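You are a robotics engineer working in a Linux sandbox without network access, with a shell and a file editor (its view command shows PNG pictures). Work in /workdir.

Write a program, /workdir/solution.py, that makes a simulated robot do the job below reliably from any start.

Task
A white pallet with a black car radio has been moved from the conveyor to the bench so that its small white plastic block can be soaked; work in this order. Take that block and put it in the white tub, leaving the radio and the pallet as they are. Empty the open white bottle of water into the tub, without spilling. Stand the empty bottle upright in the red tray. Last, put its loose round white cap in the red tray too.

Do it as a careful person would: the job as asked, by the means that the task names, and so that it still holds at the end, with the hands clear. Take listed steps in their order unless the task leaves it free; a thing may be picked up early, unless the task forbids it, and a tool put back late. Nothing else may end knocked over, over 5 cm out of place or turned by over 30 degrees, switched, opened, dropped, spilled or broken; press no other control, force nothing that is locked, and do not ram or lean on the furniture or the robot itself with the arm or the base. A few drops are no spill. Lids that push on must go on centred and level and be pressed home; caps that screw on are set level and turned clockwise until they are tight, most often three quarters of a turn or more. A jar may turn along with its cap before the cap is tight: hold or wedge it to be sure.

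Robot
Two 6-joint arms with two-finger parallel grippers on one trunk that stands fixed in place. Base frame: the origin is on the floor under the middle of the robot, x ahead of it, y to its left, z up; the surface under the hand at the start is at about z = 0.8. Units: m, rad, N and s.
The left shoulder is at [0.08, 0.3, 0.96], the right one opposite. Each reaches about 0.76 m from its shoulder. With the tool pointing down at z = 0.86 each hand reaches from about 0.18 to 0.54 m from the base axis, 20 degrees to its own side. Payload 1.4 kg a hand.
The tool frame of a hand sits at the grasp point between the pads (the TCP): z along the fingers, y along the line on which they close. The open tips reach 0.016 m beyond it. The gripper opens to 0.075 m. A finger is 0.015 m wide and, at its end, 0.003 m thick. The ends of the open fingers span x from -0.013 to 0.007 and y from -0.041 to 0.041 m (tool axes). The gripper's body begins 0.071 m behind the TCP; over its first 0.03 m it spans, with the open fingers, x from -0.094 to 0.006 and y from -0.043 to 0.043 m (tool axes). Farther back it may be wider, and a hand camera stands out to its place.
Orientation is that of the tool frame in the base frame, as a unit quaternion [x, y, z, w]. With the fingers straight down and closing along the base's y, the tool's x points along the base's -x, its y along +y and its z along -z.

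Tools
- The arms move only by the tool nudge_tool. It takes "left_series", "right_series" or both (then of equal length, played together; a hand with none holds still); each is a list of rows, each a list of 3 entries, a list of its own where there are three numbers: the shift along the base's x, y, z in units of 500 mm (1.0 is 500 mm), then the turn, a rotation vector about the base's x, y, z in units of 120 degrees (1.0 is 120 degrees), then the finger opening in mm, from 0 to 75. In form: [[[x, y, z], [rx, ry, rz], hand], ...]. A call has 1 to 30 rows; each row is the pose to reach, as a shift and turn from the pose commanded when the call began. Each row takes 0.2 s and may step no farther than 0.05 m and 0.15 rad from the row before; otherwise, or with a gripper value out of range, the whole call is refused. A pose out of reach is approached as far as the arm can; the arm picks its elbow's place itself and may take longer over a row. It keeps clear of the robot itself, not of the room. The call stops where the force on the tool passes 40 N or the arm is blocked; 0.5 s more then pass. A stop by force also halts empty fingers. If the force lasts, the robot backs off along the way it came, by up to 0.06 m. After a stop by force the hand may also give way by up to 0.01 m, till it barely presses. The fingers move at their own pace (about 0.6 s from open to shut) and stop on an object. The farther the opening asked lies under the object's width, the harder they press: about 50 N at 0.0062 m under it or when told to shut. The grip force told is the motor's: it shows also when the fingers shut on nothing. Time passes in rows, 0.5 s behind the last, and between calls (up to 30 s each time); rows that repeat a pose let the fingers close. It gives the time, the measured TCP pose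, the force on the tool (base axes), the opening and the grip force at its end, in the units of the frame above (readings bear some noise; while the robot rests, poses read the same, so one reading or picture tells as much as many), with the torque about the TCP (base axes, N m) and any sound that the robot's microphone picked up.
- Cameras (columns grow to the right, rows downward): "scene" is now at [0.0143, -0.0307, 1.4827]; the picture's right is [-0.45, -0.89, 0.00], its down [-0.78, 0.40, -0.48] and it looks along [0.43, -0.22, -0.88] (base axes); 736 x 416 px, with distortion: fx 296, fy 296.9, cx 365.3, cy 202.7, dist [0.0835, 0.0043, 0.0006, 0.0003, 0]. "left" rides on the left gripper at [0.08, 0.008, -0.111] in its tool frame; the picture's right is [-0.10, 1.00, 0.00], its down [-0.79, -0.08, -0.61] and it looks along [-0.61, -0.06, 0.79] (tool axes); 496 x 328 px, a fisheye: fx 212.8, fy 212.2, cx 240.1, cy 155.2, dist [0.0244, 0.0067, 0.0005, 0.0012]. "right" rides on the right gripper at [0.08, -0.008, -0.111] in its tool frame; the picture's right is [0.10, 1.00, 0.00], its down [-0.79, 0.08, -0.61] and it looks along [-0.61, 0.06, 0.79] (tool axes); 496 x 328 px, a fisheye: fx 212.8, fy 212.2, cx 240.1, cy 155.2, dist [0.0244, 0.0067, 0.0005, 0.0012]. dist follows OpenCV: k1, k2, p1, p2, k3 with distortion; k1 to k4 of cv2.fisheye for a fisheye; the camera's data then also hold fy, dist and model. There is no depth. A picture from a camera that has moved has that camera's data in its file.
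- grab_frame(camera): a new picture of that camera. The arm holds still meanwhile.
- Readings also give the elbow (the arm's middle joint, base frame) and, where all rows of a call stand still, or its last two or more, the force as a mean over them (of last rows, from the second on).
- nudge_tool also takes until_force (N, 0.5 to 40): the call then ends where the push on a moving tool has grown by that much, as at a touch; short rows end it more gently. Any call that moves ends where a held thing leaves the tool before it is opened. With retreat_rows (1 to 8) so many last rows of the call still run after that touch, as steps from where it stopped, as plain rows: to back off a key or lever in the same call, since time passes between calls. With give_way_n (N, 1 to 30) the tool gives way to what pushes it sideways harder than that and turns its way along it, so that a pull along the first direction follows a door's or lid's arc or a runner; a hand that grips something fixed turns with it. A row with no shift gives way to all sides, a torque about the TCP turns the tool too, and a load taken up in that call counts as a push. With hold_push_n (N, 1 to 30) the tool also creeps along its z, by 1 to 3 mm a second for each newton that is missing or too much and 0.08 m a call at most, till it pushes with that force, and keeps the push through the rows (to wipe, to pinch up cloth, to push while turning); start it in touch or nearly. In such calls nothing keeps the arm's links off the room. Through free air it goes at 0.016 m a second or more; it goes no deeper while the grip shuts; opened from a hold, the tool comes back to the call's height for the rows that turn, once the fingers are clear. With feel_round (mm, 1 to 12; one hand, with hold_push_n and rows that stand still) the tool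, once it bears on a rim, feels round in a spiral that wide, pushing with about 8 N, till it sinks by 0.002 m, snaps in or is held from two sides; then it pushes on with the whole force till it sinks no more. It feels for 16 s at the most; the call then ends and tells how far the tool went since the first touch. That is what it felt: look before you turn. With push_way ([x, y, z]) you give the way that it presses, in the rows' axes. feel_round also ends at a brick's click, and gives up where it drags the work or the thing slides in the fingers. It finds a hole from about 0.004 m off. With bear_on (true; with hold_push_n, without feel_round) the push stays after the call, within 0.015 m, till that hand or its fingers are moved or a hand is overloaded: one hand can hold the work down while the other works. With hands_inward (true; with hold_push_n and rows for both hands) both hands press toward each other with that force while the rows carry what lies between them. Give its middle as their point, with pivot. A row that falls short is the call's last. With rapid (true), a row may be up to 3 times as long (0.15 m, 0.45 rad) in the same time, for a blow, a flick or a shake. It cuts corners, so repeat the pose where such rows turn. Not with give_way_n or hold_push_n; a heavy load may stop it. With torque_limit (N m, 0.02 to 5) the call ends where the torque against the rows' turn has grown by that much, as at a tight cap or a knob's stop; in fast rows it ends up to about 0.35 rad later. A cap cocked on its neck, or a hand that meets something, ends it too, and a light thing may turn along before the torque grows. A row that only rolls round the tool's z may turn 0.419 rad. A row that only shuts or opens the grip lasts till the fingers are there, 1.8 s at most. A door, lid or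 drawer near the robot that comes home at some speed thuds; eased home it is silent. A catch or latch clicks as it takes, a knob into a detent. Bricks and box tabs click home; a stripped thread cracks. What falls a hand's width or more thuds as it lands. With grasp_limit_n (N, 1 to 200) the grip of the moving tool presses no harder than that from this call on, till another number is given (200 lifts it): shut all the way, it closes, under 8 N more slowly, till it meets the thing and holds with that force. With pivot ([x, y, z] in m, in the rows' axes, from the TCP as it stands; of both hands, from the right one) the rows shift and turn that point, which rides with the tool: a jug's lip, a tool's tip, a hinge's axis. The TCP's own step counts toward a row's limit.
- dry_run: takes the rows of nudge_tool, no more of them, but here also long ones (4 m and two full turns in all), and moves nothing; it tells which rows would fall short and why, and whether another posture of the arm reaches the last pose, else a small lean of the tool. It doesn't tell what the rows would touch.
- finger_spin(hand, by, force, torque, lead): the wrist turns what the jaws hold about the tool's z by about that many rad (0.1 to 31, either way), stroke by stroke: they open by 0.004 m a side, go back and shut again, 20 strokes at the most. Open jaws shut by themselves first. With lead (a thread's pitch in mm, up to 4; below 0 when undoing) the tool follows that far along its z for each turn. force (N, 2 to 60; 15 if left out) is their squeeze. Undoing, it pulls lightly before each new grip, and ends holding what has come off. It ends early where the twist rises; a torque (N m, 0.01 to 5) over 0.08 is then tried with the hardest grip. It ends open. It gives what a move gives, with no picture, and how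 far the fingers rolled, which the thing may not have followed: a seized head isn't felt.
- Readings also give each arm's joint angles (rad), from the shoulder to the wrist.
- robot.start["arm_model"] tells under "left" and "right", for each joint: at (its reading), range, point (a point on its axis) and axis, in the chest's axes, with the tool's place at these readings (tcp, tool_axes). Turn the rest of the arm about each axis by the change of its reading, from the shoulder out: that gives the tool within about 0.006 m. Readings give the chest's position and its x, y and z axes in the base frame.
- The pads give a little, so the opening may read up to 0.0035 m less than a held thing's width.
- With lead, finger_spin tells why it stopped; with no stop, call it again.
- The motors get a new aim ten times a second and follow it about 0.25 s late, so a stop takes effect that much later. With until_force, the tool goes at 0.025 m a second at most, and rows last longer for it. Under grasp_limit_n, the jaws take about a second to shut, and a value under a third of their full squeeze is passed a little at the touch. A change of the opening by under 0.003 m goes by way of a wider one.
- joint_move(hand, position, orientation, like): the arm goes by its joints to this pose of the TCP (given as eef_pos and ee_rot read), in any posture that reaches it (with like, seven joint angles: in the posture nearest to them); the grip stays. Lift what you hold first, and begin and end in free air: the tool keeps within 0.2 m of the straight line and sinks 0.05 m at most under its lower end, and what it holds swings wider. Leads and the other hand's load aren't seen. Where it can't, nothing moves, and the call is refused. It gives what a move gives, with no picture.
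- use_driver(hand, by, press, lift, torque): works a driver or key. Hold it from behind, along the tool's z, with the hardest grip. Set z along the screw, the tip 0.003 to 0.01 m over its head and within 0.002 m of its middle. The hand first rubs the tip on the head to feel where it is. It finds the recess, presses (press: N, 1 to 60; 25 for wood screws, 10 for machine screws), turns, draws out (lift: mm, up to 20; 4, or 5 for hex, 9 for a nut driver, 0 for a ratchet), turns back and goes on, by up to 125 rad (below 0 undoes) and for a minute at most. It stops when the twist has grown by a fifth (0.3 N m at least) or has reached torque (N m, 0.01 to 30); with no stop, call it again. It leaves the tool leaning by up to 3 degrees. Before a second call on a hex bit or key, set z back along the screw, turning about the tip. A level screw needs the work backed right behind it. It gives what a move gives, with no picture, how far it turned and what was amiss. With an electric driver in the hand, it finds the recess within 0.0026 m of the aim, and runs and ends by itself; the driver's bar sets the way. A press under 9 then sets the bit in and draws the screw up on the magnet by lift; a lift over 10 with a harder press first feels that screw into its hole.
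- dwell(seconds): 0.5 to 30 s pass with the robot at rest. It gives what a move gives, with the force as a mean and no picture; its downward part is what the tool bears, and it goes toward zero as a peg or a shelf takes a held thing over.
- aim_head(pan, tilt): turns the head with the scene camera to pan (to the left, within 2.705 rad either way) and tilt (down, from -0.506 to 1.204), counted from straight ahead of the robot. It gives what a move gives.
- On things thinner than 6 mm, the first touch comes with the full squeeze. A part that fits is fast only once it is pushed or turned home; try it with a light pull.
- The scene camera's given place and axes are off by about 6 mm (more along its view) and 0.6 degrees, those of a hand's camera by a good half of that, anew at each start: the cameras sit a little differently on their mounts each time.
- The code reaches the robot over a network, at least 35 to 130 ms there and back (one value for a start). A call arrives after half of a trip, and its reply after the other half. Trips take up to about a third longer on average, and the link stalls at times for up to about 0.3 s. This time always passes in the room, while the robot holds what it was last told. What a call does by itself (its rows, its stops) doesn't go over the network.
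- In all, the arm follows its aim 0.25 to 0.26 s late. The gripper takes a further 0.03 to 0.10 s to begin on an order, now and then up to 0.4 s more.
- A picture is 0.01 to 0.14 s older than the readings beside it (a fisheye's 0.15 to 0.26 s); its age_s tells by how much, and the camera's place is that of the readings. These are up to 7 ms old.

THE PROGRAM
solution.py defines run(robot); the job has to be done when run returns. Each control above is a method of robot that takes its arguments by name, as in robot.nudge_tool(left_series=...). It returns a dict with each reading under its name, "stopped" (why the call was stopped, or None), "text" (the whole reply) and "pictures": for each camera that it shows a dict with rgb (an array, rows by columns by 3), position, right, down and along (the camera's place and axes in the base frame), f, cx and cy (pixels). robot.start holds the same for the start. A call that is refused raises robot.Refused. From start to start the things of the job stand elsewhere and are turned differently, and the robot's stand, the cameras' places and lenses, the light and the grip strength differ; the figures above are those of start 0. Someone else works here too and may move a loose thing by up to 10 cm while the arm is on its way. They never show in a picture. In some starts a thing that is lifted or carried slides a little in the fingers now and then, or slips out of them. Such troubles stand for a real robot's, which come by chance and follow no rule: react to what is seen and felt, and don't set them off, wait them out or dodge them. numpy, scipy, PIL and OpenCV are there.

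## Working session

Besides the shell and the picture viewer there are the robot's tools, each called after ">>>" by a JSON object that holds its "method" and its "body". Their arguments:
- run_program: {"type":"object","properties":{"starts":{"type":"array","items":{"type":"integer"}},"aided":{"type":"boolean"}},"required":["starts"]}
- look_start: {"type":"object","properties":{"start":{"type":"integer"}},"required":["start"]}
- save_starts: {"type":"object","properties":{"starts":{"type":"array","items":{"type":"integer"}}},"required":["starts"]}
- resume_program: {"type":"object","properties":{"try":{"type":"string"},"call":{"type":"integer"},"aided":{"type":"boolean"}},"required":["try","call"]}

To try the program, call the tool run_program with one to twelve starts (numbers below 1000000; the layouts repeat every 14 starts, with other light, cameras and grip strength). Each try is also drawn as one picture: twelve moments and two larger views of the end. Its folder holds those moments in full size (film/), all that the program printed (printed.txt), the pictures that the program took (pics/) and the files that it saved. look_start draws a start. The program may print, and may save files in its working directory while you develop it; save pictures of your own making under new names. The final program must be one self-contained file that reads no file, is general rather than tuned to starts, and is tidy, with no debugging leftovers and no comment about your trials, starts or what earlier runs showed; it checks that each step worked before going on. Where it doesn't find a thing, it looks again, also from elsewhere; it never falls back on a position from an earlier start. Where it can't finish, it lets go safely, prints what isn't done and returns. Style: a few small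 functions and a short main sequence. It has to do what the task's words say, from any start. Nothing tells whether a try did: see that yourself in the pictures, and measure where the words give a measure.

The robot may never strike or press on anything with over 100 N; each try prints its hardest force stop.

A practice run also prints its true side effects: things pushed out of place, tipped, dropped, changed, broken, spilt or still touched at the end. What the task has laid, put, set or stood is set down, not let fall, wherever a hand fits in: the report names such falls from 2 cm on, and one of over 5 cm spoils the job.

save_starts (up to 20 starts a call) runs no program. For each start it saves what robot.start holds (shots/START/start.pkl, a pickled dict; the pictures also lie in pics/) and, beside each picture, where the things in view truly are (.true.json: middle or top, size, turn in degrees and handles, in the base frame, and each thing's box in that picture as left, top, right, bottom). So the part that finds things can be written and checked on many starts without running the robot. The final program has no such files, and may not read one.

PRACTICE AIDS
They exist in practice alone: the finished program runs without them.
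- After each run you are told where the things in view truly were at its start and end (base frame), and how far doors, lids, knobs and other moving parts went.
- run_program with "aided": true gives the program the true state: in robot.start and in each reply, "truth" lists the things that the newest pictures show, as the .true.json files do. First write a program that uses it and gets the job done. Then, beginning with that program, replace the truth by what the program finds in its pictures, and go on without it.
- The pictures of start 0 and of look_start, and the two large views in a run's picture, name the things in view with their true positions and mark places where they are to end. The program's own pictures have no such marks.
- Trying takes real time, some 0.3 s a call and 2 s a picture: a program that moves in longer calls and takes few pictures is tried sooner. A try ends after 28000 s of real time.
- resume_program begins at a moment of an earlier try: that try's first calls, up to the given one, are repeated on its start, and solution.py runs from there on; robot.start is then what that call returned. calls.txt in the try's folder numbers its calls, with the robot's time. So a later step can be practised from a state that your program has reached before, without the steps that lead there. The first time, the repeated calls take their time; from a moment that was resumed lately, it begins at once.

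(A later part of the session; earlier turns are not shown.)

```bash
cd /workdir && cat src/4_skills.py
```

```text
# ---------------------------------------------------------------- looking

def bench_views(robot, arms):
    """Pictures of the whole bench: from the head turned three ways, then from each empty hand."""
    for pan, tilt in ((0.0, 0.95), (0.35, 1.1), (-0.35, 0.8)):
        robot.aim_head(pan=pan, tilt=tilt)
        yield View(robot.grab_frame(camera="scene")["pictures"]["scene"])
    for arm in arms:
        if not arm.held:
            arm.move(Pose([0.36, 0.27 * arm.sign, 1.04], tool(-30.0 * arm.sign, 15.0)), rest=2)
            view = arm.view().without(*arm.fingers())
            arm.move(arm.parking)
            yield view


def survey(robot, scene, arms, handled=None):
    """Map the bench anew, looking from elsewhere for as long as a thing is missing that should be in view.
    One that shows nowhere stays on the map, for the hand's camera to check, unless it has just been handled."""
    names = [name for name in THINGS if all(arm.held != name for arm in arms)]
    needed = set(names) - scene.set_down
    before, things, first = scene.things, {}, None
    scene.things = things
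    for arm in arms:
        arm.offset[:2] = 0.0
    for view in bench_views(robot, arms):
        log('survey', view.camera)
        first = first or view
        for name in [name for name in names if name not in things]:
            if name in FLAT:
                scene.clutter = map_clutter(first.without(*(solid(other, things[other]) for other in things)))
            found = [solid(other, things[other]) for other in ROUND if other in things]
            pose = search(view.without(*found), name, scene)
            if pose:
                things[name] = pose
                scene.shade = tub_shade(view, pose) if name == "tub" else scene.shade
        debug('survey', {n: (p.p[:2], round(p.yaw())) for n, p in things.items()}, 'shade', scene.shade)
        if needed <= things.keys():
            return
    things.update({name: before[name] for name in needed - things.keys() - {handled} if name in before})
    if not needed <= things.keys():
        raise Trouble("not to be seen: " + ", ".join(needed - things.keys()))


def check_grip(arm, view):
    """Tell from the hand's picture how the held thing has slid in the fingers."""
    hand = arm.pose()
    score, seen = refine(view, arm.held, (hand * arm.grip).shifted(-0.005 * UP), [0.012, 0.003, 0.016], [2, 12, 1])
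    debug('held', round(score, 2), ((hand * arm.grip).inv() * seen).p * 1000, ((hand * arm.grip).inv() * seen).rot.as_rotvec(degrees=True))
    if score > (0.72 if arm.held in FLAT else 0.5):
        arm.grip = hand.inv() * seen


def locate(scene, arm, name, shifts, turns, with_grip=True):
    """Fit a thing to a new picture from the hand. Gives the score, and the hand's pose on the map by that fit."""
    view, hand, thing = arm.view(), arm.pose(), scene.things[name]
    if arm.held and with_grip:
        check_grip(arm, view)
    away = {other: np.linalg.norm(pose.p - view.position) for other, pose in scene.things.items()}
    in_front = [solid(other, scene.things[other], 1.1) for other in ("bottle", *BOXES)
                if other not in (name, arm.held) and away[other] < away[name] + 0.05]
    in_hand = [solid(arm.held, hand * arm.grip, 1.15)] if arm.held else []
    view = view.without(*arm.fingers(), *in_hand, *in_front)
    score, seen = refine(view, name, thing, shifts, turns)
    if name == "block" and name in scene.dropped and score < THINGS[name].near_match:
        debug('upright', round(score, 2), (seen.p - thing.p) * 1000)
        score, seen = best([(score, seen), refine_rolled(view, name, thing, shifts, turns)])
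    log('sight', view, arm, name, thing, seen, score)
    return score, thing * seen.inv() * hand


def sight(scene, arm, name, again=False):
    """Put the hand's place on the map right by a look at a thing; gives how far that moved it.
    A fit far from what the joints read means that the thing has moved. One that the hand missed once, and that
    the head has found again since, is doubted less."""
    span, doubt, farthest = (0.04, 0.75, 0.045) if name in scene.missed else (0.1, 1.0, 0.03)
    shifts, turns, limit = ([0.015, 0.015, 0.012], [3, 3, 3], 0.02) if again else ([span, span, 0.02], [6, 6, 7], 0.045)
    score, hand = locate(scene, arm, name, shifts, turns)
    change, offset = arm.distance(hand), np.hypot(*(hand.p - arm.reading().p)[:2])
    debug('sight', name, round(score, 2), 'change', (hand.p - arm.pose().p) * 1000, 'offset', (hand.p - arm.reading().p) * 1000, 'twist', (arm.reading().rot.inv() * hand.rot).as_rotvec(degrees=True))
    if score < doubt * THINGS[name].near_match or change > limit or offset > farthest:
        scene.missed.add(name)
        raise Trouble(f"the {name} is not where it was")
    arm.correct(hand)
    return change


def glance(scene, arm, box, span, with_grip):
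    """A last check on a box that the held bottle may hide; it counts only if enough of the box shows."""
    score, hand = locate(scene, arm, box, [span, span, 0.012], [3, 3, 6], with_grip)
    debug('entry', round(score, 2), (hand.p - arm.pose().p) * 1000)
    if score > 0.8:
        if arm.distance(hand) > 0.045:
            raise Trouble(f"the {box} is not where it was")
        arm.correct(hand)


def close_in(scene, arm, name, stations):
    """Go through the stations, looking at a thing from each until the hand is where it should be."""
    travel(scene, arm, stations[0])
    for number, station in enumerate(stations):
        for look in range(3):
            arm.move(station, step=0.02, rest=1)
            if sight(scene, arm, name, again=number + look > 0) < 0.008:
                break
        else:
            raise Trouble(f"the {name} does not stay in one place")


# ---------------------------------------------------------------- handling

def holder(arms):
    return next((arm for arm in arms if arm.held), None)


def take(scene, arm, name):
    merit, goal, grip = plan_grasp(scene, arm, name)
    debug('take', name, arm.side, 'merit', round(merit, 3), 'heading', round((goal * grip).yaw()), 'lean', round(goal.lean()))
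    if merit < -0.025:
        raise Trouble(f"there is no room to take the {name}")
    back = -goal.axis(2)
    if name == "bottle":
        first = nodded(goal.shifted(0.11 * back + 0.02 * UP), goal.lean() - 45)
        stations = [first, goal.shifted(0.065 * back), goal.shifted(0.03 * back)]
    else:
        stations = [goal.shifted(by * (back + UP)) for by in (0.042, 0.016)]
    arm.opening = OPENING[name]
    close_in(scene, arm, name, stations)
    arm.reach(goal, within=0.003 if name in FLAT else 0.006, at_most=0.012, step=0.005)
    log('final', arm.view(), arm, name, scene.things[name])
    arm.set_opening(0, grasp_limit_n=40)
    debug('closed', (arm.pose().p - goal.p) * 1000, arm.width())
    arm.held, arm.grip, arm.taken_at = name, arm.pose().inv() * goal * grip, (goal * grip).p
    arm.grip.p[1] = 0.0
    scene.set_down.discard(name)
    scene.dropped.pop(name, None)
    arm.check_hold()
    arm.reach(arm.pose().shifted(0.06 * UP) if name in FLAT else nodded(arm.pose().shifted(0.08 * UP), -15), step=0.015)


def let_go(arm, name):
    """Open just enough and draw back: level from the bottle, straight up from a flat thing."""
    if arm.held:
        arm.scene.things[name], arm.held = arm.pose() * arm.grip, None
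    arm.set_opening(75 if name == "bottle" else min(round(1000 * arm.width()) + 10, 75))
    log('released', arm.view(), arm)
    away = 0.03 * UP - 0.07 * arm.pose().axis(2) if name == "bottle" else 0.08 * UP
    arm.reach(arm.pose().shifted(away), step=0.015)


def lower(arm, goal, heights=(0.045, 0.02, 0.0)):
    """Lower the held thing by way of some heights over its goal. A hand that is held up takes its push off again."""
    strain = np.zeros(3)
    for stage in (goal.shifted(height * UP) for height in heights):
        arm.move(stage, step=0.007)
        strain += stage.p - arm.pose().p
        debug('stage', (arm.pose().p - stage.p) * 1000)
        if arm.distance(stage) > 0.025:
            break
    short = arm.distance(goal)
    debug('foot', (arm.pose() * arm.grip).p, (arm.pose().p - goal.p) * 1000)
    if short > 0.008:
        arm.move(arm.pose().shifted(-strain), step=0.01)
    if short > (0.03 if arm.held in FLAT else 0.02):
        raise Trouble(f"the {arm.held} does not come down")


def put_back(scene, arm):
    name, goal = arm.held, plan_put_back(scene, arm)
    travel(scene, arm, goal.shifted(0.08 * UP))
    lower(arm, goal)
    let_go(arm, name)
    travel(scene, arm, arm.parking)


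def transfer(scene, arms, name, box):
    """Set a flat thing down in a box, with the hand that has most room for it."""
    arm = holder(arms) or max(arms, key=lambda arm: room_to_move(scene, arm, name, box))
    if not arm.held:
        take(scene, arm, name)
    goal = plan_release(scene, arm, name, arm.grip, box)[1]
    debug('release merit', 0.0, 'heading', round((goal * arm.grip).yaw()), 'lean', round(goal.lean()))
    close_in(scene, arm, box, [goal.shifted(0.075 * UP)])
    too_low = BENCH + WALL + 0.002 - solid(name, goal * arm.grip)[:, 2].min()
    lower(arm, goal.shifted(max(too_low, 0) * UP))
    let_go(arm, name)
    scene.set_down.add(name)


def bring_bottle(scene, arms, box):
    """Get the bottle into the hand on the tray's side, and that hand's place right by a look at a box."""
    arm = holder(arms) or arms[int(scene.things["tray"].p[1] < 0)]
    if not arm.held:
        take(scene, arm, "bottle")
    close_in(scene, arm, box, [plan_look(scene, arm, box)])
    return arm


def reject_grip(scene, arm):
    put_back(scene, arm)
    raise Trouble("the bottle sits badly in the fingers and must be taken anew")


def pour(scene, arms):
    scene.dry_shade = scene.dry_shade or scene.shade
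    arm = bring_bottle(scene, arms, "tub")
    slid = arm.grip.inv().p[2] > 0.088 or arm.grip.inv().lean() < 45
    tilts = None if slid else plan_pour(scene, arm)
    if not tilts:
        reject_grip(scene, arm)
    travel(scene, arm, tilts[0] * arm.grip.inv())
    glance(scene, arm, "tub", 0.1, with_grip=True)
    poses = [tilt * arm.grip.inv() for tilt in tilts]
    arm.reach(poses[0], within=0.008, at_most=0.02)
    way_back = [poses[0]]
    try:
        for pose in poses[1:]:
            arm.move(pose, step=0.01, angle=0.017)
            way_back.insert(0, pose)
            debug('mouth', len(way_back), mouth_error(scene, arm))
        arm.robot.dwell(seconds=3)
        scene.pours += 1
    finally:
        arm.move(*way_back, angle=0.08)


def stand(scene, arms):
    """Lower the bottle into the middle of the tray, where a glance shows the walls, then set it down in its corner."""
    arm = bring_bottle(scene, arms, "tray")
    goal = plan_stand(scene, arms, arm)
    if not goal:
        reject_grip(scene, arm)
    entry = goal.shifted(0.6 * (scene.things["tray"].p - (goal * arm.grip).p) * [1, 1, 0] + 0.02 * UP)
    travel(scene, arm, entry.shifted(0.06 * UP))
    lower(arm, entry, (0.025, 0.0))
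    glance(scene, arm, "tray", 0.025, with_grip=False)
    lower(arm, goal.shifted(-0.003 * UP), (0.018, 0.0))
    let_go(arm, "bottle")


def park(scene, arm, name, troubled):
    """Take a hand out of the head's view; after trouble it first gets clear of whatever it is at."""
    if arm.distance(arm.parking) > 0.07:
        if troubled and arm.held:
            arm.move(nodded(arm.pose().shifted(0.06 * UP), -10), step=0.015)
        elif troubled:
            let_go(arm, name)
        travel(scene, arm, arm.parking)


# ---------------------------------------------------------------- the job

class Step(NamedTuple):
    words: str
    thing: str
    action: Callable
    done: Callable


def succeeds(robot, action, *arguments):
    try:
        action(*arguments)
        return True
    except (Trouble, robot.Refused) as trouble:
        print(trouble)
        debug('TROUBLE', trouble)
        return False


def accomplish(robot, scene, arms, step):
    """Look at the bench and work on a step in turns, until it is seen to be done or has failed too often."""
    for _ in range(6):
        if step.done():
            break
        troubled = not succeeds(robot, step.action)
        for arm in arms:
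            if not succeeds(robot, park, scene, arm, step.thing, troubled):
                succeeds(robot, park, scene, arm, step.thing, True)
        if not any(succeeds(robot, survey, robot, scene, arms, step.thing) for _ in range(2)):
            return False
    return step.done()


def run(robot):
    scene = Scene()
    arms = [Arm(robot, scene, side) for side in ("left", "right")]
    steps = [
        Step("put the block in the tub", "block", lambda: transfer(scene, arms, "block", "tub"),
             lambda: scene.inside("block", "tub")),
        Step("empty the bottle into the tub", "bottle", lambda: pour(scene, arms),
             lambda: scene.watered() or scene.pours == 2),
        Step("stand the bottle in the tray", "bottle", lambda: stand(scene, arms),
             lambda: scene.inside("bottle", "tray")),
        Step("put the cap in the tray", "cap", lambda: transfer(scene, arms, "cap", "tray"),
             lambda: scene.inside("cap", "tray")),
    ]
    for arm in arms:
        succeeds(robot, arm.move, Pose(arm.pose().p + 0.1 * UP, tool(0.0, 15.0)), arm.parking)
    if any(succeeds(robot, survey, robot, scene, arms) for _ in range(2)):
        for step in steps:
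            if not accomplish(robot, scene, arms, step):
                break
    if holder(arms):
        succeeds(robot, put_back, scene, holder(arms))
    undone = [step.words for step in steps if not step.done()]
    if undone:
        print("Not done:", "; ".join(undone))
    else:
        print("Done." if scene.watered() else "Done, but the tub does not look wet.")
```

```bash
cd /workdir && cat src/3_arm.py
```

```text
# ---------------------------------------------------------------- arms

class Arm:
    """One arm, with its readings put right by what its hand's camera last saw."""

    def __init__(self, robot, scene, side):
        self.robot, self.scene, self.side, self.sign = robot, scene, side, 1 if side == "left" else -1
        self.reply, self.opening = robot.start, 75
        self.offset, self.twist = np.zeros(3), Rot.identity()       # from the hand's reading to its pose on the map
        self.held, self.grip, self.taken_at = None, None, None      # the grip is the thing's pose in the tool frame
        self.parking = Pose([0.30, 0.55 * self.sign, 1.05], tool(45.0 * self.sign, 40.0))
        self.camera_error = camera_error(View(robot.start["pictures"][side]), self.reading(), self.width())

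    def reading(self):
        return Pose(self.reply[self.side + "_eef_pos"], Rot.from_quat(self.reply[self.side + "_ee_rot"]))

    def pose(self):
        return self.reading().shifted(self.offset) * Pose(np.zeros(3), self.twist)

    def correct(self, pose):
        self.offset, self.twist = pose.p - self.reading().p, self.reading().rot.inv() * pose.rot

    def width(self):
        return self.reply[self.side + "_width"]

    def view(self):
        """A new picture from the hand's camera, without the palm."""
        picture = self.robot.grab_frame(camera=self.side)["pictures"][self.side]
        view = View(picture, self.pose() * Pose(self.camera_error, Rot.identity()) * self.reading().inv())
        return view.without(self.pose().points(PALM))

    def fingers(self):
        return [self.pose().points((FINGER + [0, self.width() / 2, 0]) * [1, side, 1]) for side in (-1, 1)]

    def move(self, *waypoints, step=0.03, angle=0.1, rest=0, **options):
        """Go from the measured pose through the waypoints; this also takes up the joints' sag."""
        origin = self.pose()
        path = interpolate([origin, *waypoints] + [waypoints[-1]] * rest, step, angle)
        for first in range(0, len(path.p), 30):
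            part = path[first:first + 30]
            shifts = (part.p - origin.p) / 0.5
            turns = (part.rot * origin.rot.inv()).as_rotvec(degrees=True) / 120
            rows = [[s.tolist(), t.tolist(), self.opening] for s, t in zip(shifts, turns)]
            self.reply = self.robot.nudge_tool(**{self.side + "_series": rows}, **options)
            origin = part[-1]
            self.check_hold()
            if self.reply["stopped"]:
                raise Trouble(f"the {self.side} arm was stopped: {self.reply['stopped']}")

    def distance(self, goal):
        return np.linalg.norm(self.pose().p - goal.p)

    def reach(self, goal, within=0.012, at_most=0.03, **pace):
        """Move to a pose, and on while the soft joints leave the hand off it, but press down only once more."""
        for attempt in range(4):
            self.move(goal, **pace)
            debug('reach', (self.pose().p - goal.p) * 1000) if within < .01 or self.distance(goal) > within else 0
            if self.distance(goal) < within or (attempt and self.pose().p[2] > goal.p[2]):
                break
        if self.distance(goal) > at_most:
            raise Trouble(f"the {self.side} hand does not get to its place")

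    def set_opening(self, opening, **options):
        self.opening = opening
        self.move(self.pose(), rest=2, **options)

    def check_hold(self):
        if self.held and not -0.007 < self.width() - SIZE[self.held][1] < 0.006:
            lost, self.held, last = self.held, None, self.pose() * self.grip
            self.scene.things[lost] = Pose([*last.p[:2], BENCH], turn(last.yaw()))
            self.scene.dropped[lost] = last.p[:2]
            raise Trouble(f"the {lost} is not in the fingers")

    def posture(self, hand):
        """For a stack of tool poses: the margin to the joints' limits (rad) and points along the wrist."""
        hand = hand * Pose(np.zeros(3), self.twist.inv())
        base, upper, fore = self.offset + [0.06, 0.3 * self.sign, 0.96], 0.264, 0.2523
        wrist = hand.p + hand.rot.apply([-0.0436, 0.0, -0.1665])
        out = (wrist - base) * [1, 1, 0]
        out /= np.linalg.norm(out, axis=1, keepdims=True)
        across, fingers, back = np.cross(UP, out), hand.axis(2), -hand.axis(0)
        pitch = np.arctan2(-fingers[:, 2], dot(fingers, out))
        top = out * np.sin(pitch)[:, None] + UP * np.cos(pitch)[:, None]
        yaw = np.arcsin(np.clip(dot(fingers, across), -1, 1))
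        roll = np.arctan2(dot(back, np.cross(top, fingers)), dot(back, top))
        knuckle = wrist - 0.074 * np.cross(across, top)
        r, h = dot(knuckle - base, out) - 0.02, knuckle[:, 2] - base[2]
        span = np.hypot(r, h)
        rise = np.arctan2(h, r) + np.arccos(np.clip((upper**2 + span**2 - fore**2) / (2 * upper * span), -1, 1))
        droop = np.arctan2(upper * np.sin(rise) - h, r - upper * np.cos(rise)) + 0.24
        elbow = base + out * (0.02 + upper * np.cos(rise))[:, None] + UP * upper * np.sin(rise)[:, None]
        margin = np.min([1.536 - abs(pitch - droop), 1.45 - abs(yaw), 2.06 - abs(roll),
                         10 * (upper + fore - span - 0.006), 2.9 - rise - droop], axis=0)
        links = [wrist + 0.05 * top, (wrist + knuckle) / 2, knuckle, 0.7 * knuckle + 0.3 * elbow]
        return margin, np.stack(links, 1)


def hand_balls(opening, held=None, grip=None):
    """The hand, its camera and what it holds as balls (x, y, z, radius) in the tool frame."""
    finger = [(0.013, 0.003, (-0.009, 0.003)), (0.0, 0.005, (0.002, -0.014)), (-0.01, 0.006, (0.001, -0.022)),
              (-0.02, 0.007, (0.0, -0.034)), (-0.035, 0.010, (-0.003, -0.025, -0.047)),
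              (-0.052, 0.013, (-0.006, -0.033, -0.06, -0.082))]
    balls = [(x, side * (opening / 2 + r - 0.001), z, r) for z, r, xs in finger for x in xs for side in (-1, 1)]
    outer_edges = np.linspace([(0.002, 0.005, -0.013), (-0.024, 0.005, -0.013)],
                              [(0.002, 0.022, -0.06), (-0.085, 0.022, -0.06)], 6)
    balls += [(x, side * (opening / 2 + y), z, 0.004) for x, y, z in outer_edges.reshape(-1, 3) for side in (-1, 1)]
    balls += [(x, y, -0.07, 0.015) for x in (-0.008, -0.044, -0.08) for y in (-0.03, 0.0, 0.03)]
    balls += [(-0.083, 0, -0.09, 0.015), (-0.044, 0, -0.1, 0.032), (-0.044, 0, -0.15, 0.034)]
    balls += [(x, 0, -0.122, 0.01) for x in (0.01, 0.035, 0.06)] + [(0.087, 0, -0.121, 0.022)]
    if held == "bottle":
        balls += [(*p, 0.012) for p in grip.points(turn(np.arange(0, 360, 90)).apply([0.02, 0, 0.01]))]
        balls += [(*p, 0.03) for p in grip.points(np.outer([0.03, 0.06, 0.09], UP))]
    elif held:
        end = SIZE[held][1] / 2 - 0.013
        balls += [(*p, 0.013) for p in grip.points([(0, -end, 0.009), (0, end, 0.009)])]
    return np.array(balls)


# ---------------------------------------------------------------- planning

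def clearance(scene, arm, hands, balls, handled, enough=0.03, **slack):
    """For a stack of tool poses: the arm's room from all but the handled thing, less a toll near a joint's limit."""
    margin, links = arm.posture(hands)
    room, near = np.zeros(len(margin)), margin > -0.3
    if near.any():
        points = np.concatenate([hands[near].points(balls[:, :3]), links[near]], 1)
        radii = np.r_[balls[:, 3], [0.042] * links.shape[1]]
        room[near] = (scene.free_space(points, **slack, **{str(handled): 1.0}) - radii).min(1)
    return np.minimum(room, enough) - np.interp(margin, [-5, 0, 0.2, 0.8], [2, 0.02, 0.0025, 0])


def grip_for(name, lean):
    """The pose in the tool frame of an upright thing that is taken at such a lean."""
    rot = tool(0.0, lean).inv()
    spot = {"bottle": [0, 0, 0.074], "cap": [0, 0, 0.0155], "block": [-0.003, 0, 0.015]}[name]
    return Pose(PINCH * (name in FLAT) - rot.apply(spot), rot)


def plan_grasp(scene, arm, name):
    """The merit of the best way to take a thing, its tool pose and its grip."""
    thing = scene.things[name]
    low, liked, high = {"bottle": (56, 62, 80), "cap": (15, 36, 50), "block": (15, 38, 50)}[name]
    headings = np.arange(-120, 121, 5.0) if name in ROUND else thing.yaw() + np.array([0.0, 180.0])
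    heading, lean = grid(headings, np.arange(low, high + 1, 3.0))
    grips = grip_for(name, lean)
    hands = Pose(np.tile(thing.p, (len(lean), 1)), turn(heading)) * grips.inv()
    balls = hand_balls(OPENING[name] / 1000)
    if name in FLAT:
        line_of_sight = np.linspace(CAMERA, PINCH + [0.008, 0, 0.01], 12)[:-2]
        balls = np.vstack([balls, np.c_[line_of_sight, np.full(10, 0.008)]])
    merit = np.minimum(clearance(scene, arm, hands, balls, name, bench=0.022 if name in FLAT else 0.012),
                       clearance(scene, arm, hands.shifted(-0.05 * hands.axis(2)), balls, name) + 0.005)
    merit -= 3e-4 * abs(lean - liked)
    return merit.max(), hands[merit.argmax()], grips[merit.argmax()]


def plan_release(scene, arm, name, grip, box):
    """The merit and tool pose of the best way to set a flat thing down in a box. It may be tipped a little."""
    limits = np.array([*(SIZE[box][:2] / 2 - 0.022), 0.005, 150, 12, 20])
    balls = hand_balls(SIZE[name][1] + 0.005, name, grip)
    fingers = balls[balls[:, 2] > -0.065]

    def hands(rows):
        x, y, lift, heading, bank, rock = np.clip(rows, -limits, limits).T
        rot = Rot.from_euler("ZXY", np.c_[heading, bank, rock], degrees=True)
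        edge = abs(rot.as_matrix()[:, 2, :2]) @ SIZE[name][:2] / 2
        return Pose(scene.things[box].points(np.c_[x, y, WALL + 0.005 + lift + edge]), rot) * grip.inv()

    def merit(rows):
        poses = hands(rows)
        raised, points = poses.shifted(0.075 * UP), poses.points(fingers[:, :3])
        inward = -outline_distance(box, scene.things[box], points)
        to_walls = prism(inward - WALL, points[..., 2] - BENCH - SIZE[box][2])
        room = np.min([(to_walls - fingers[:, 3]).min(1) + 0.003,
                       clearance(scene, arm, poses, balls, name, bench=0.022, **{box: 0.003}),
                       clearance(scene, arm, raised, balls, name)], axis=0)
        height, off_centre = (poses * grip).p[:, 2] - BENCH - WALL, np.hypot(rows[:, 0], rows[:, 1])
        stretch = np.maximum(0.35 - arm.posture(raised)[0], 0)
        return room - 0.25 * height - 0.02 * (off_centre + stretch) - 5e-5 * abs(rows[:, 4:]).sum(1)

    value, row = maximise(merit, scatter(limits, 5000), limits / 3, 16, 30)
    return value, hands(row[None])[0]


def room_to_move(scene, arm, name, box):
    merit, _, grip = plan_grasp(scene, arm, name)
    return min(merit, plan_release(scene, arm, name, grip, box)[0] + 0.004)


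def plan_set_down(scene, arm, foot):
    """The merit and tool pose of the best way to set the held thing upright on a spot."""
    headings = np.arange(-110, 111, 5.0)
    hands = Pose(np.tile(foot, (len(headings), 1)), turn(headings)) * arm.grip.inv()
    merit = np.min([clearance(scene, arm, hands.shifted(by), hand_balls(0.075), arm.held)
                    for by in (0, 0.07 * UP, -0.06 * hands.axis(2))], axis=0)
    return merit.max(), hands[merit.argmax()]


def plan_put_back(scene, arm):
    """The tool pose that sets the held thing down where it was taken, or as near to that as its grip allows."""
    options, shifts = [], np.linspace(-0.04, 0.04, 5)
    for shift in np.column_stack(grid(shifts, shifts, [0])):
        merit, hand = plan_set_down(scene, arm, arm.taken_at + shift)
        room = scene.free_space(solid(arm.held, hand * arm.grip), bench=1.0, **{arm.held: 1.0}).min()
        options.append((min(merit, room) - 0.1 * np.linalg.norm(shift), hand))
    debug('put back', round(best(options)[0], 3), (best(options)[1] * arm.grip).p - arm.taken_at)
    return best(options)[1]


def plan_stand(scene, arms, arm):
    """The tool pose that stands the held bottle in that corner of the tray which leaves most room to bring the cap,
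    or None if there is no room."""
    options = []
    for foot in scene.things["tray"].points(np.column_stack(grid([-0.038, 0.038], [-0.008, 0.008], [WALL]))):
        merit, hand = plan_set_down(scene, arm, foot)
        later = copy.copy(scene)
        later.things = {**scene.things, "bottle": Pose(foot, turn(0.0))}
        if merit > -0.005:
            for_cap = max(room_to_move(later, either, "cap", "tray") for either in arms)
            options.append((min(merit + 0.004, for_cap) + 0.1 * merit, hand))
    debug('stand', [round(float(option[0]), 3) for option in options])
    return best(options)[1] if options else None


def plan_look(scene, arm, box):
    """A tool pose from which the hand's camera sees a box beside the held bottle."""
    leans = max(arm.grip.inv().lean() - 38, 25) + np.arange(0, 11, 5)
    heading, lean, side, distance = grid(np.arange(-100, 101, 10.0), leans, [-1, 1], [0.26, 0.3, 0.34])
    rot = tool(heading, lean)
    ray = np.c_[np.full(len(side), -0.234), 0.544 * side, np.full(len(side), 0.803)]
    hands = Pose(scene.things[box].p + 0.03 * UP - rot.apply(CAMERA + distance[:, None] * ray), rot)
    merit = clearance(scene, arm, hands, hand_balls(0.06, "bottle", arm.grip), "bottle", enough=0.05)
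    merit -= 0.03 * np.linalg.norm(hands.p - arm.pose().p, axis=1) + 0.05 * distance
    debug('look', heading[merit.argmax()], lean[merit.argmax()], side[merit.argmax()], distance[merit.argmax()], merit.max())
    return hands[merit.argmax()]


def plan_pour(scene, arm):
    """Poses of the held bottle that tip it step by step with its mouth low over the tub, or None if there is no room.
    It is never rolled so far that a finger comes under the stream. Way and roll may change a little on the way."""
    tub, ways, rolls = scene.things["tub"], np.arange(-180, 180, 10.0), np.r_[-55:-14:10, 15:56:10]
    heights = np.r_[0.1:0.145:0.01, 0.16:0.21:0.02]
    tilt, way, roll, height, off_centre = grid(POUR_TILTS, ways, rolls, heights, [-0.018, 0, 0.018])
    rot, flow = turn(way, tilt) * turn(roll), np.interp(tilt, [60, 80, 105, 125], [0.2, 1, 1, 0.35])
    throw = turn(way).apply([0.09, 0, 0]) * (flow * np.sqrt(height))[:, None]
    mouths = tub.points(np.c_[off_centre, 0 * height, height]) - throw
    bottles = Pose(mouths - rot.apply(SIZE["bottle"][2] * UP), rot)
    room = clearance(scene, arm, bottles * arm.grip.inv(), hand_balls(0.06, "bottle", arm.grip), "bottle")
    lack, crosswise = np.maximum(0.027 - room, 0), np.sin(np.radians(way - tub.yaw()))**2
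    spill = flow * (1.5 * height + 0.045 * crosswise + 2 * abs(off_centre))
    costs = (spill + 3 * lack + 200 * lack**2 + 3e-4 * abs(roll)).reshape(len(POUR_TILTS), len(ways) * len(rolls), -1)
    way, roll = grid(ways, rolls)
    change = np.maximum(abs((way - way[:, None] + 180) % 360 - 180), abs(roll - roll[:, None]))
    path = cheapest_path(costs.min(2), 4e-4 * change**2)
    picks = [np.ravel_multi_index((k, n, costs[k, n].argmin()), costs.shape) for k, n in enumerate(path)]
    debug('pour', way[path], roll[path], height[picks], off_centre[picks], room[picks] * 1000, room[picks].min())
    return [bottles[pick] for pick in picks] if room[picks].min() > 0.004 else None


def travel(scene, arm, goal):
    """Take the hand to a pose in the open by the lowest path that is well clear."""
    here, balls, paths = arm.pose(), hand_balls(arm.width(), arm.held, arm.grip), []
    for level, farthest, inward in zip(*grid(np.arange(0.88, 1.15, 0.03), [0.42, 0.52, 1], [-0.06, 0.0, 0.06, 0.12])):
        rise, drop = (end.shifted([min(farthest - end.p[0], 0), 0, max(level - end.p[2], 0)]) for end in (here, goal))
        across = interpolate([rise, drop], 0.02, 0.05)
        waypoints = [here, rise, across[len(across.p) // 2].shifted([-inward, 0, 0]), drop, goal]
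        room = clearance(scene, arm, interpolate(waypoints, 0.02, 0.1), balls, arm.held, enough=0.05)
        paths.append((-np.linalg.norm(0.05 - room, 4) - 0.03 * (level + abs(inward) - 0.1 * farthest), waypoints, room))
    _, waypoints, room = best(paths)
    debug('travel', np.array([room[0], room.min(), room[-1]]), waypoints[2].p)
    if room.min() < min(room[0], 0) - 0.03:
        raise Trouble(f"the {arm.side} hand has no clear way")
    for last, waypoint in zip(waypoints, waypoints[1:]):
        if not np.allclose(waypoint.p, last.p):
            arm.reach(waypoint)
```

```bash
cd /workdir && cat src/2_see.py; cat x_drop.py; cat build.py; cat edit1.py; diff -r src src_022
```

```text
# ---------------------------------------------------------------- seeing

def features(rgb, blur, burnt_hue):
    """Layers: the edge's doubled direction (two), brightness, and two hues (cyan over red, green over blue).
    Where the picture is burnt out the first hue is lost, and the given one stands in for it."""
    log, burnt = np.log(rgb.astype(np.float32) + 12), np.clip((rgb.min(2).astype(np.float32) - 240) / 12, 0, 1)
    light = cv2.GaussianBlur(log.mean(2), (0, 0), blur - 0.4)
    cool = cv2.GaussianBlur(log[..., 1:].mean(2) - log[..., 0] + burnt_hue * burnt, (0, 0), blur)
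    green = cv2.GaussianBlur(log[..., 1] - log[..., 2], (0, 0), blur)
    slopes = np.array([dx + 1j * dy for dy, dx in map(np.gradient, (light, 2.5 * cool))])
    strength = np.sqrt((abs(slopes)**2).sum(0)) + 1e-6
    edge = (slopes**2).sum(0) / strength / (cv2.GaussianBlur(strength, (0, 0), 2.5 * blur) + 0.006 / blur)
    return np.float32(np.dstack([edge.real, edge.imag, light - np.percentile(light, 85), cool, green]))


def sample(layers, pixels):
    """The layers at pixels (column + i row), layer first; all zero outside the picture."""
    table = np.resize(pixels.astype(np.complex64), (pixels.size // 512 + 1, 512))
    values = cv2.remap(layers, table.real, table.imag, cv2.INTER_LINEAR)
    return values.reshape(table.size, -1)[:pixels.size].T.reshape(-1, *pixels.shape)


class View:
    """A picture with its camera, its features sharp and blurred, and the part of it that is clear to use."""

    def __init__(self, picture, correction=Pose(np.zeros(3), Rot.identity())):
        self.camera, self.position = picture, correction.points([picture["position"]])[0]
        self.axes = correction.rot.apply([picture[k] for k in ("right", "down", "along")]).T
        self.on_hand = picture["model"] == "fisheye"
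        self.layers = {blur: features(picture["rgb"], blur, 0.0 if self.on_hand else 0.08) for blur in (1, 2.5)}
        rows, columns = np.indices(picture["rgb"].shape[:2])
        self.clear = np.float32(np.hypot(columns - picture["cx"], rows - picture["cy"]) < 1.12 * picture["f"])

    def pixels(self, points):
        x, y, z = np.moveaxis((points - self.position) @ self.axes, -1, 0)
        lens, off = self.camera, np.hypot(x, y) + 1e-9
        if self.on_hand:
            r, terms = np.arctan2(off, z), lens["dist"]
        else:
            r, terms = off / np.maximum(z, 0.05), lens["dist"][[0, 1, 4]]
        scale = r * np.polyval([*terms[::-1], 1.0], r * r) / off
        return lens["f"] * x * scale + lens["cx"] + 1j * (lens["fy"] * y * scale + lens["cy"])

    def colours(self, points):
        return sample(self.layers[1], self.pixels(points))[2:]

    def without(self, *solids):
        """The view less what the hulls of those sets of points cover."""
        view = copy.copy(self)
        view.clear = self.clear.copy()
        for points in solids:
            pixels = self.pixels(points[(points - self.position) @ self.axes[:, 2] > 0])
            if len(pixels):
                hull = cv2.convexHull(np.int32(np.c_[pixels.real, pixels.imag].round()))
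                cv2.fillConvexPoly(view.clear, hull, 0)
                cv2.polylines(view.clear, [hull], True, 0, 9 if self.on_hand else 3)
        return view


def contour(view, name, poses):
    """The edges that a stack of poses of a thing would show. For each piece: the number of its pose, its middle
    and its run in the picture, and whether it belongs to the silhouette or only to the rim of the top."""
    corners, normals, offsets = mesh(name)
    eyes = poses.rot.inv().apply(view.position - poses.p)
    facing = np.int8(np.tensordot(eyes, normals, (1, 2)) > offsets)
    level, upright = np.diff(facing, axis=1), (np.roll(facing, 1, 2) - facing)[:, 1:-1]
    level[:, -1] += 2 * facing[:, -1] * facing[:, -2]
    kinds = np.concatenate([level, upright], 1).reshape(len(eyes), -1)
    starts = np.concatenate([corners, corners[:-1]]).reshape(-1, 3)
    ends = np.concatenate([np.roll(corners, -1, 1), corners[1:]]).reshape(-1, 3)
    owner, piece = np.nonzero(kinds)
    axes, kind = poses.rot.as_matrix()[owner], kinds[owner, piece]
    a, b = (view.pixels(poses.p[owner] + np.einsum("nij,nj->ni", axes, p[piece])) for p in (starts, ends))
    return owner, (a + b) / 2, (b - a) * np.sign(kind), kind != 2


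def match(view, name, poses, blur=1):
    """How well each of a stack of poses of a thing fits a picture: about 1 for the true one. Edges must run
    along its contour, and what lies inside must be red for the tray, else white and cooler than the bench."""
    owner, middle, run, outer = contour(view, name, poses)
    out = 1j * run / (abs(run) + 1e-9)
    on, inside, outside = (sample(view.layers[blur], middle + away * blur * out) for away in (0, -2.2, 2.2))
    length = abs(run) * sample(view.clear, middle)[0]

    def mean(values, share=1):
        total, seen, whole = (np.bincount(owner, x * share, len(poses.p)) for x in (values * length, length, abs(run)))
        return total / np.maximum(seen, (0.45 if view.on_hand else 0.75) * whole + 1e-9)

    score = mean(np.minimum(((on[0] + 1j * on[1]) * out.conj()**2).real / 1.8, 1))
    if name == "tray":
        return score + mean(0.5 * np.tanh((outside[3] - inside[3]) / 0.4) - 0.4 * (inside[3] > -0.4), outer)
    tint = mean(np.tanh((inside[3] - outside[3]) / 0.035), outer)
    dark, gaudy = (-1.3 if view.on_hand else -0.6) - inside[2], 2 * np.hypot(inside[3], inside[4]) - 0.5
    score += 0.5 * (abs(tint) if name == "block" else tint) - mean(np.clip(4 * np.maximum(dark, gaudy), 0, 1), outer)
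    if THINGS[name].hole and not (name == "bottle" and view.on_hand):
        light = view.colours(poses.points(THINGS[name].hole))[0]
        top_shows = dot(view.position - poses.p, poses.axis(2)) > SIZE[name][2]
        score += 0.25 * top_shows * np.tanh((light[:, 1:].min(1) - light[:, 0]) / 0.2)
    return score


def search(view, name, scene):
    """Where on the bench a picture shows a thing, or None. Small things lie clear of all else.
    Near where one was dropped a poorer fit will do, as it may have tipped over."""
    small = name in FLAT
    step = 0.004 if small else 0.007
    spots = np.column_stack(grid(np.arange(0.25, 0.8, step), np.arange(-0.52, 0.46, step), [BENCH]))

    def possible(places):
        within = ((places >= spots[0]) & (places <= spots[-1])).all(1)
        return within & (scene.free_space(places + 0.005 * UP) > 0.006) if small else within

    def poses(rows):
        return Pose(np.c_[rows[:, :2], np.full(len(rows), BENCH)], turn(rows[:, 2]))

    def merit(rows):
        near_drop = np.linalg.norm(rows[:, :2] - scene.dropped.get(name, np.inf), axis=1) < 0.1
        return match(view, name, poses(rows)) - ~possible(poses(rows).p) + 0.15 * (small & near_drop)

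    light, cool, _ = view.colours(spots + 0.7 * SIZE[name][2] * UP)
    cool -= np.percentile(cool[light > -0.25], 30)
    likely = possible(spots) & (cool < -0.4 if name == "tray" else (cool > 0.012) & (cool < 0.25) & (light > -0.6))
    if likely.sum() < 6:
        return None
    index, yaw = grid(np.flatnonzero(likely), [0] if name in ROUND else np.arange(0, 360 if small else 180, 15))
    parts = np.array_split(np.c_[spots[index, :2], yaw], 6 + len(yaw) // 5000)
    score, row = best(maximise(merit, seeds, [0.005, 0.005, 8], 8, count=100) for seeds in parts)
    debug('search', name, round(score, 2), row)
    return poses(row[None])[0] if score > THINGS[name].far_match else None


def refine(view, name, expected, shifts, turns):
    """The pose near the expected one that fits a hand's picture best, and its score. The thing is looked for
    within those shifts along, and turns about, its own axes."""
    middle, spread = SIZE[name][2] / 2 * UP, np.r_[shifts, turns]

    def poses(rows):
        rot = Rot.from_rotvec(rows[:, 3:], degrees=True)
        return expected * Pose(middle + rows[:, :3] - rot.apply(middle), rot)

    def merit(blur):
        return lambda rows: match(view, name, poses(rows), blur) - 0.05 * dot(rows, rows / spread**2)

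    fine = np.r_[np.minimum(shifts, 0.007), np.array(turns) / 3]
    rough = [maximise(merit(2.5), seeds * [part, part, 1, 1, 1, 1], fine, 8)[1]
             for part, seeds in zip((0.3, 0.4, 0.5, 0.7, 1, 1), np.split(scatter(spread, 24000), 6))]
    score, row = best(maximise(merit(1), row + scatter(fine, 1500), fine / 1.5, 14) for row in rough)
    return score, poses(row[None])[0]


def refine_rolled(view, name, expected, shifts, turns):
    """The same for a block that has rolled over about its length; it is given as if it stood upright in that place."""
    options = []
    for roll, height in BLOCK_RESTS:
        for rot in (turn(0.0, roll), turn(180.0, roll)):
            rest = Pose(height * UP - rot.apply(SIZE[name][2] / 2 * UP), rot)
            score, seen = refine(view, name, expected * rest, shifts, turns)
            debug('rest', roll, round(score, 2), ((seen * rest.inv()).p - expected.p) * 1000)
            options.append((score, seen * rest.inv()))
    return best(options)


def map_clutter(view):
    """The dark or gaudy things on the bench, as a height and a map of the distance to what stands that high.
    A wide dark patch is a radio's face, with its case behind it and its flat pallet round it."""
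    x, y = np.meshgrid(*(np.arange(*span, MAP_STEP) for span in MAP), indexing="ij")
    points = np.dstack([x, y, np.full_like(x, BENCH + 0.035)])
    colours = view.colours(points)
    middle = (abs(x - 0.5) < 0.12) & (abs(y) < 0.45) & (colours[0] > -0.25)
    light, cool, green = (layer - np.median(layer[middle]) for layer in colours)
    bench = ndimage.binary_opening((abs(light) < 0.2) & (np.hypot(cool, green) < 0.05), iterations=3)
    beyond_edge = np.maximum.accumulate(bench) & (sample(view.clear, view.pixels(points))[0] > 0.9)
    dark = ndimage.binary_fill_holes(ndimage.binary_closing(beyond_edge & (light < -0.8), iterations=2))
    faces = ndimage.binary_opening(dark & (abs(cool) < 0.4), np.ones((24, 40)))
    faces = ndimage.binary_dilation(faces, iterations=12, mask=dark)
    to_tall = ndimage.distance_transform_edt(~ndimage.binary_dilation(faces, [[0], [1], [1]], 25), MAP_STEP)
    low = beyond_edge & ((light < -0.65) | (np.hypot(cool, green) > 0.25)) & (to_tall > 0.07)
    to_low = ndimage.distance_transform_edt(~ndimage.binary_opening(low), MAP_STEP)
    return [(0.155, to_tall - 0.012), (0.018, to_tall - 0.03), (0.06, to_low - 0.005)]


def tub_shade(view, tub):
    """How dark and blue the inside of the tub is; water adds to both."""
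    spots = np.column_stack(grid(np.linspace(-0.045, 0.045, 19), np.linspace(-0.028, 0.028, 13), [0.028]))
    light, cool, _ = view.colours(tub.points(spots))
    return np.mean(2 * cool - light)


def camera_error(view, hand, width):
    """How far a hand's camera sits from its given place (tool frame), by where it shows the dark finger tips."""
    tip = [(-0.021, 0, -0.005), (-0.005, 0, 0.015), (0.006, 0, 0.015), (0.006, 0.002, 0.015), (0.006, 0.01, -0.02)]
    line = np.vstack([np.linspace(a, b, 6, endpoint=False) for a, b in zip(tip, tip[1:])]) + [0, width / 2, 0]

    def contrast(errors, side):
        pixels = view.pixels(hand.points(line * [1, side, 1] - errors[:, None]))
        run = np.diff(pixels)
        middle, across, weights = pixels[:, :-1] + run / 2, side * 1j * run / abs(run), np.sqrt(abs(run))
        outside, inside = (sample(view.layers[1], middle + away * across)[2] for away in (-1, 1))
        return dot(np.tanh(outside - inside), weights) / weights.sum(1)

    spread = np.array([0.01, 0.008, 0.012])
    score, error = maximise(lambda rows: contrast(rows, 1) + contrast(rows, -1), scatter(spread, 2000), spread / 4)
    debug('camera', round(score, 2), error * 1000)
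    return error if score > 0.4 and all(abs(error) < 1.2 * spread) else np.zeros(3)



DROPS={'block':[(25,.03),(12,.02),(-40,.03),(18,.035)],'cap':[(-45,.09)]}
def _run(robot):
    scene=Scene(); arms=[Arm(robot,scene,side) for side in ("left","right")]
    for arm in arms: succeeds(robot,arm.move,Pose(arm.pose().p+0.1*UP,tool(0.0,15.0)),arm.parking)
    survey(robot,scene,arms)
    HOME={n:scene.things[n].p[:2]-[.02,0] for n in FLAT}
    for name,box in (('block','tub'),('cap','tray')):
        for nod,height in DROPS[name]:
            count=[0]
            def act():
                arm=holder(arms) or max(arms,key=lambda arm:room_to_move(scene,arm,name,box))
                if not arm.held: take(scene,arm,name)
                count[0]+=1
                hand=nodded(arm.pose(),nod); hand.p=np.array([*HOME[name],BENCH+height+.02])
                arm.move(hand.shifted(.03*UP)); arm.move(hand); arm.set_opening(75)
            ok=accomplish(robot,scene,arms,Step('',name,act,lambda:count[0]>0))
            t=RAW[name]; print(name,nod,height,'ok' if ok else 'FAILED',t['centre'],t['tilt'],t['yaw'],flush=True); debug('DROPPED',name,ok,t['centre'],t['tilt'],t['yaw'])
            if not ok: return
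        print(name,'final',accomplish(robot,scene,arms,Step('',name,lambda:transfer(scene,arms,name,box),lambda:scene.inside(name,box))))
import sys,re
parts=[open(f'/workdir/src/{n}.py').read().strip('\n') for n in ('1_head','2_see','3_arm','4_skills')]
text='\n\n\n'.join(parts)+'\n'
if sys.argv[1]=='dev': text+=open('/workdir/src/9_debug.py').read()
else: text=''.join(l for l in text.splitlines(True) if not re.match(r'\s*(debug|log)\(',l))
if len(sys.argv)>2: text+=open(sys.argv[2]).read()
open('/workdir/solution.py','w').write(text); compile(text,'solution.py','exec'); print(len(text.splitlines()),'lines')
import re
def sub(path,a,b):
    s=open(path).read(); assert s.count(a)==1,(path,a,s.count(a)); open(path,'w').write(s.replace(a,b))
diff -r src/1_head.py src_022/1_head.py
41d40
< BLOCK_RESTS = ((45, 0.007), (-90, 0.013), (180, 0.009))     # how else it can lie: roll, and height of its middle
195a195
>         self.offset = np.zeros(3)           # where a hand is on this map, less where its readings put it
197d196
<         self.dropped = {}                   # where each thing was when it left the fingers
diff -r src/2_see.py src_022/2_see.py
97,98c97
<         top_shows = dot(view.position - poses.p, poses.axis(2)) > SIZE[name][2]
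<         score += 0.25 * top_shows * np.tanh((light[:, 1:].min(1) - light[:, 0]) / 0.2)
---
>         score += 0.25 * np.tanh((light[:, 1:].min(1) - light[:, 0]) / 0.2)
103,104c102
<     """Where on the bench a picture shows a thing, or None. Small things lie clear of all else.
<     Near where one was dropped a poorer fit will do, as it may have tipped over."""
---
>     """Where on the bench a picture shows a thing, or None. Small things lie clear of all else."""
117,118c115
<         near_drop = np.linalg.norm(rows[:, :2] - scene.dropped.get(name, np.inf), axis=1) < 0.1
<         return match(view, name, poses(rows)) - ~possible(poses(rows).p) + 0.15 * (small & near_drop)
---
>         return match(view, name, poses(rows)) - ~possible(poses(rows).p)
149,160d145
< 
< 
< def refine_rolled(view, name, expected, shifts, turns):
<     """The same for a block that has rolled over about its length; it is given as if it stood upright in that place."""
<     options = []
<     for roll, height in BLOCK_RESTS:
<         for rot in (turn(0.0, roll), turn(180.0, roll)):
<             rest = Pose(height * UP - rot.apply(SIZE[name][2] / 2 * UP), rot)
<             score, seen = refine(view, name, expected * rest, shifts, turns)
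<             debug('rest', roll, round(score, 2), ((seen * rest.inv()).p - expected.p) * 1000)
<             options.append((score, seen * rest.inv()))
<     return best(options)
diff -r src/3_arm.py src_022/3_arm.py
4c4
<     """One arm, with its readings put right by what its hand's camera last saw."""
---
>     """One arm, with its readings put right by what the hands' cameras last saw."""
9c9
<         self.offset, self.twist = np.zeros(3), Rot.identity()       # from the hand's reading to its pose on the map
---
>         self.rise, self.twist = 0.0, Rot.identity()                 # this arm's own part of the correction
18c18
<         return self.reading().shifted(self.offset) * Pose(np.zeros(3), self.twist)
---
>         return self.reading().shifted(self.scene.offset + self.rise * UP) * Pose(np.zeros(3), self.twist)
21c21,22
<         self.offset, self.twist = pose.p - self.reading().p, self.reading().rot.inv() * pose.rot
---
>         x, y, self.rise = pose.p - self.reading().p
>         self.scene.offset, self.twist = np.array([x, y, 0.0]), self.reading().rot.inv() * pose.rot
71d71
<             self.scene.dropped[lost] = last.p[:2]
77c77
<         base, upper, fore = self.offset + [0.06, 0.3 * self.sign, 0.96], 0.264, 0.2523
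---
>         base, upper, fore = self.scene.offset + [0.06, 0.3 * self.sign, 0.96 + self.rise], 0.264, 0.2523
diff -r src/4_skills.py src_022/4_skills.py
23,24d22
<     for arm in arms:
<         arm.offset[:2] = 0.0
64,66d61
<     if name == "block" and name in scene.dropped and score < THINGS[name].near_match:
<         debug('upright', round(score, 2), (seen.p - thing.p) * 1000)
<         score, seen = best([(score, seen), refine_rolled(view, name, thing, shifts, turns)])
73,75c68,69
<     A fit far from what the joints read means that the thing has moved. One that the hand missed once, and that
<     the head has found again since, is doubted less."""
<     span, doubt, farthest = (0.04, 0.75, 0.045) if name in scene.missed else (0.1, 1.0, 0.03)
---
>     A thing that the hand missed once, and that the head has found again since, is doubted less."""
>     span, doubt = (0.04, 0.75) if name in scene.missed else (0.1, 1.0)
78c72
<     change, offset = arm.distance(hand), np.hypot(*(hand.p - arm.reading().p)[:2])
---
>     change = arm.distance(hand)
80c74
<     if score < doubt * THINGS[name].near_match or change > limit or offset > farthest:
---
>     if score < doubt * THINGS[name].near_match or change > limit:
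135d128
<     scene.dropped.pop(name, None)
```

```bash
cd /workdir && ls runs | tail -30; cat ends.py
```

```text
020_start74
020_start75
020_start76
020_start78
020_start80
021_start112
021_start113
021_start114
021_start115
021_start116
021_start117
021_start118
026_start119
026_start120
026_start121
026_start122
026_start123
026_start124
026_start125
027_start126
027_start127
027_start128
027_start129
027_start130
027_start131
027_start132
028_start200
028_start205
029_start200
029_start213
import sys,glob,cv2,numpy as np,json
tiles=[]
for d in sorted(x for p in sys.argv[2:] for x in glob.glob('runs/'+p)):
    f=sorted(glob.glob(d+'/pics/*_scene.png'))[-1]; im=cv2.imread(f)
    r=(im[...,2].astype(int)>1.8*im[...,1].astype(int)+10)&(im[...,2]>70); r[:170]=0; r[:,:300]=0; r[:,520:]=0
    n,lab,st,c=cv2.connectedComponentsWithStats(np.uint8(r)); k=1+st[1:,4].argmax(); x,y=map(int,c[k])
    t=cv2.resize(im[y-75:y+40,x-160:x+50],None,fx=2.4,fy=2.4,interpolation=cv2.INTER_CUBIC)
    cv2.putText(t,d.split('start')[1],(4,20),0,.7,(0,255,255),2); tiles.append(t)
while len(tiles)%3: tiles.append(0*tiles[0])
cv2.imwrite(sys.argv[1],np.vstack([np.hstack(tiles[i:i+3]) for i in range(0,len(tiles),3)]))
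```

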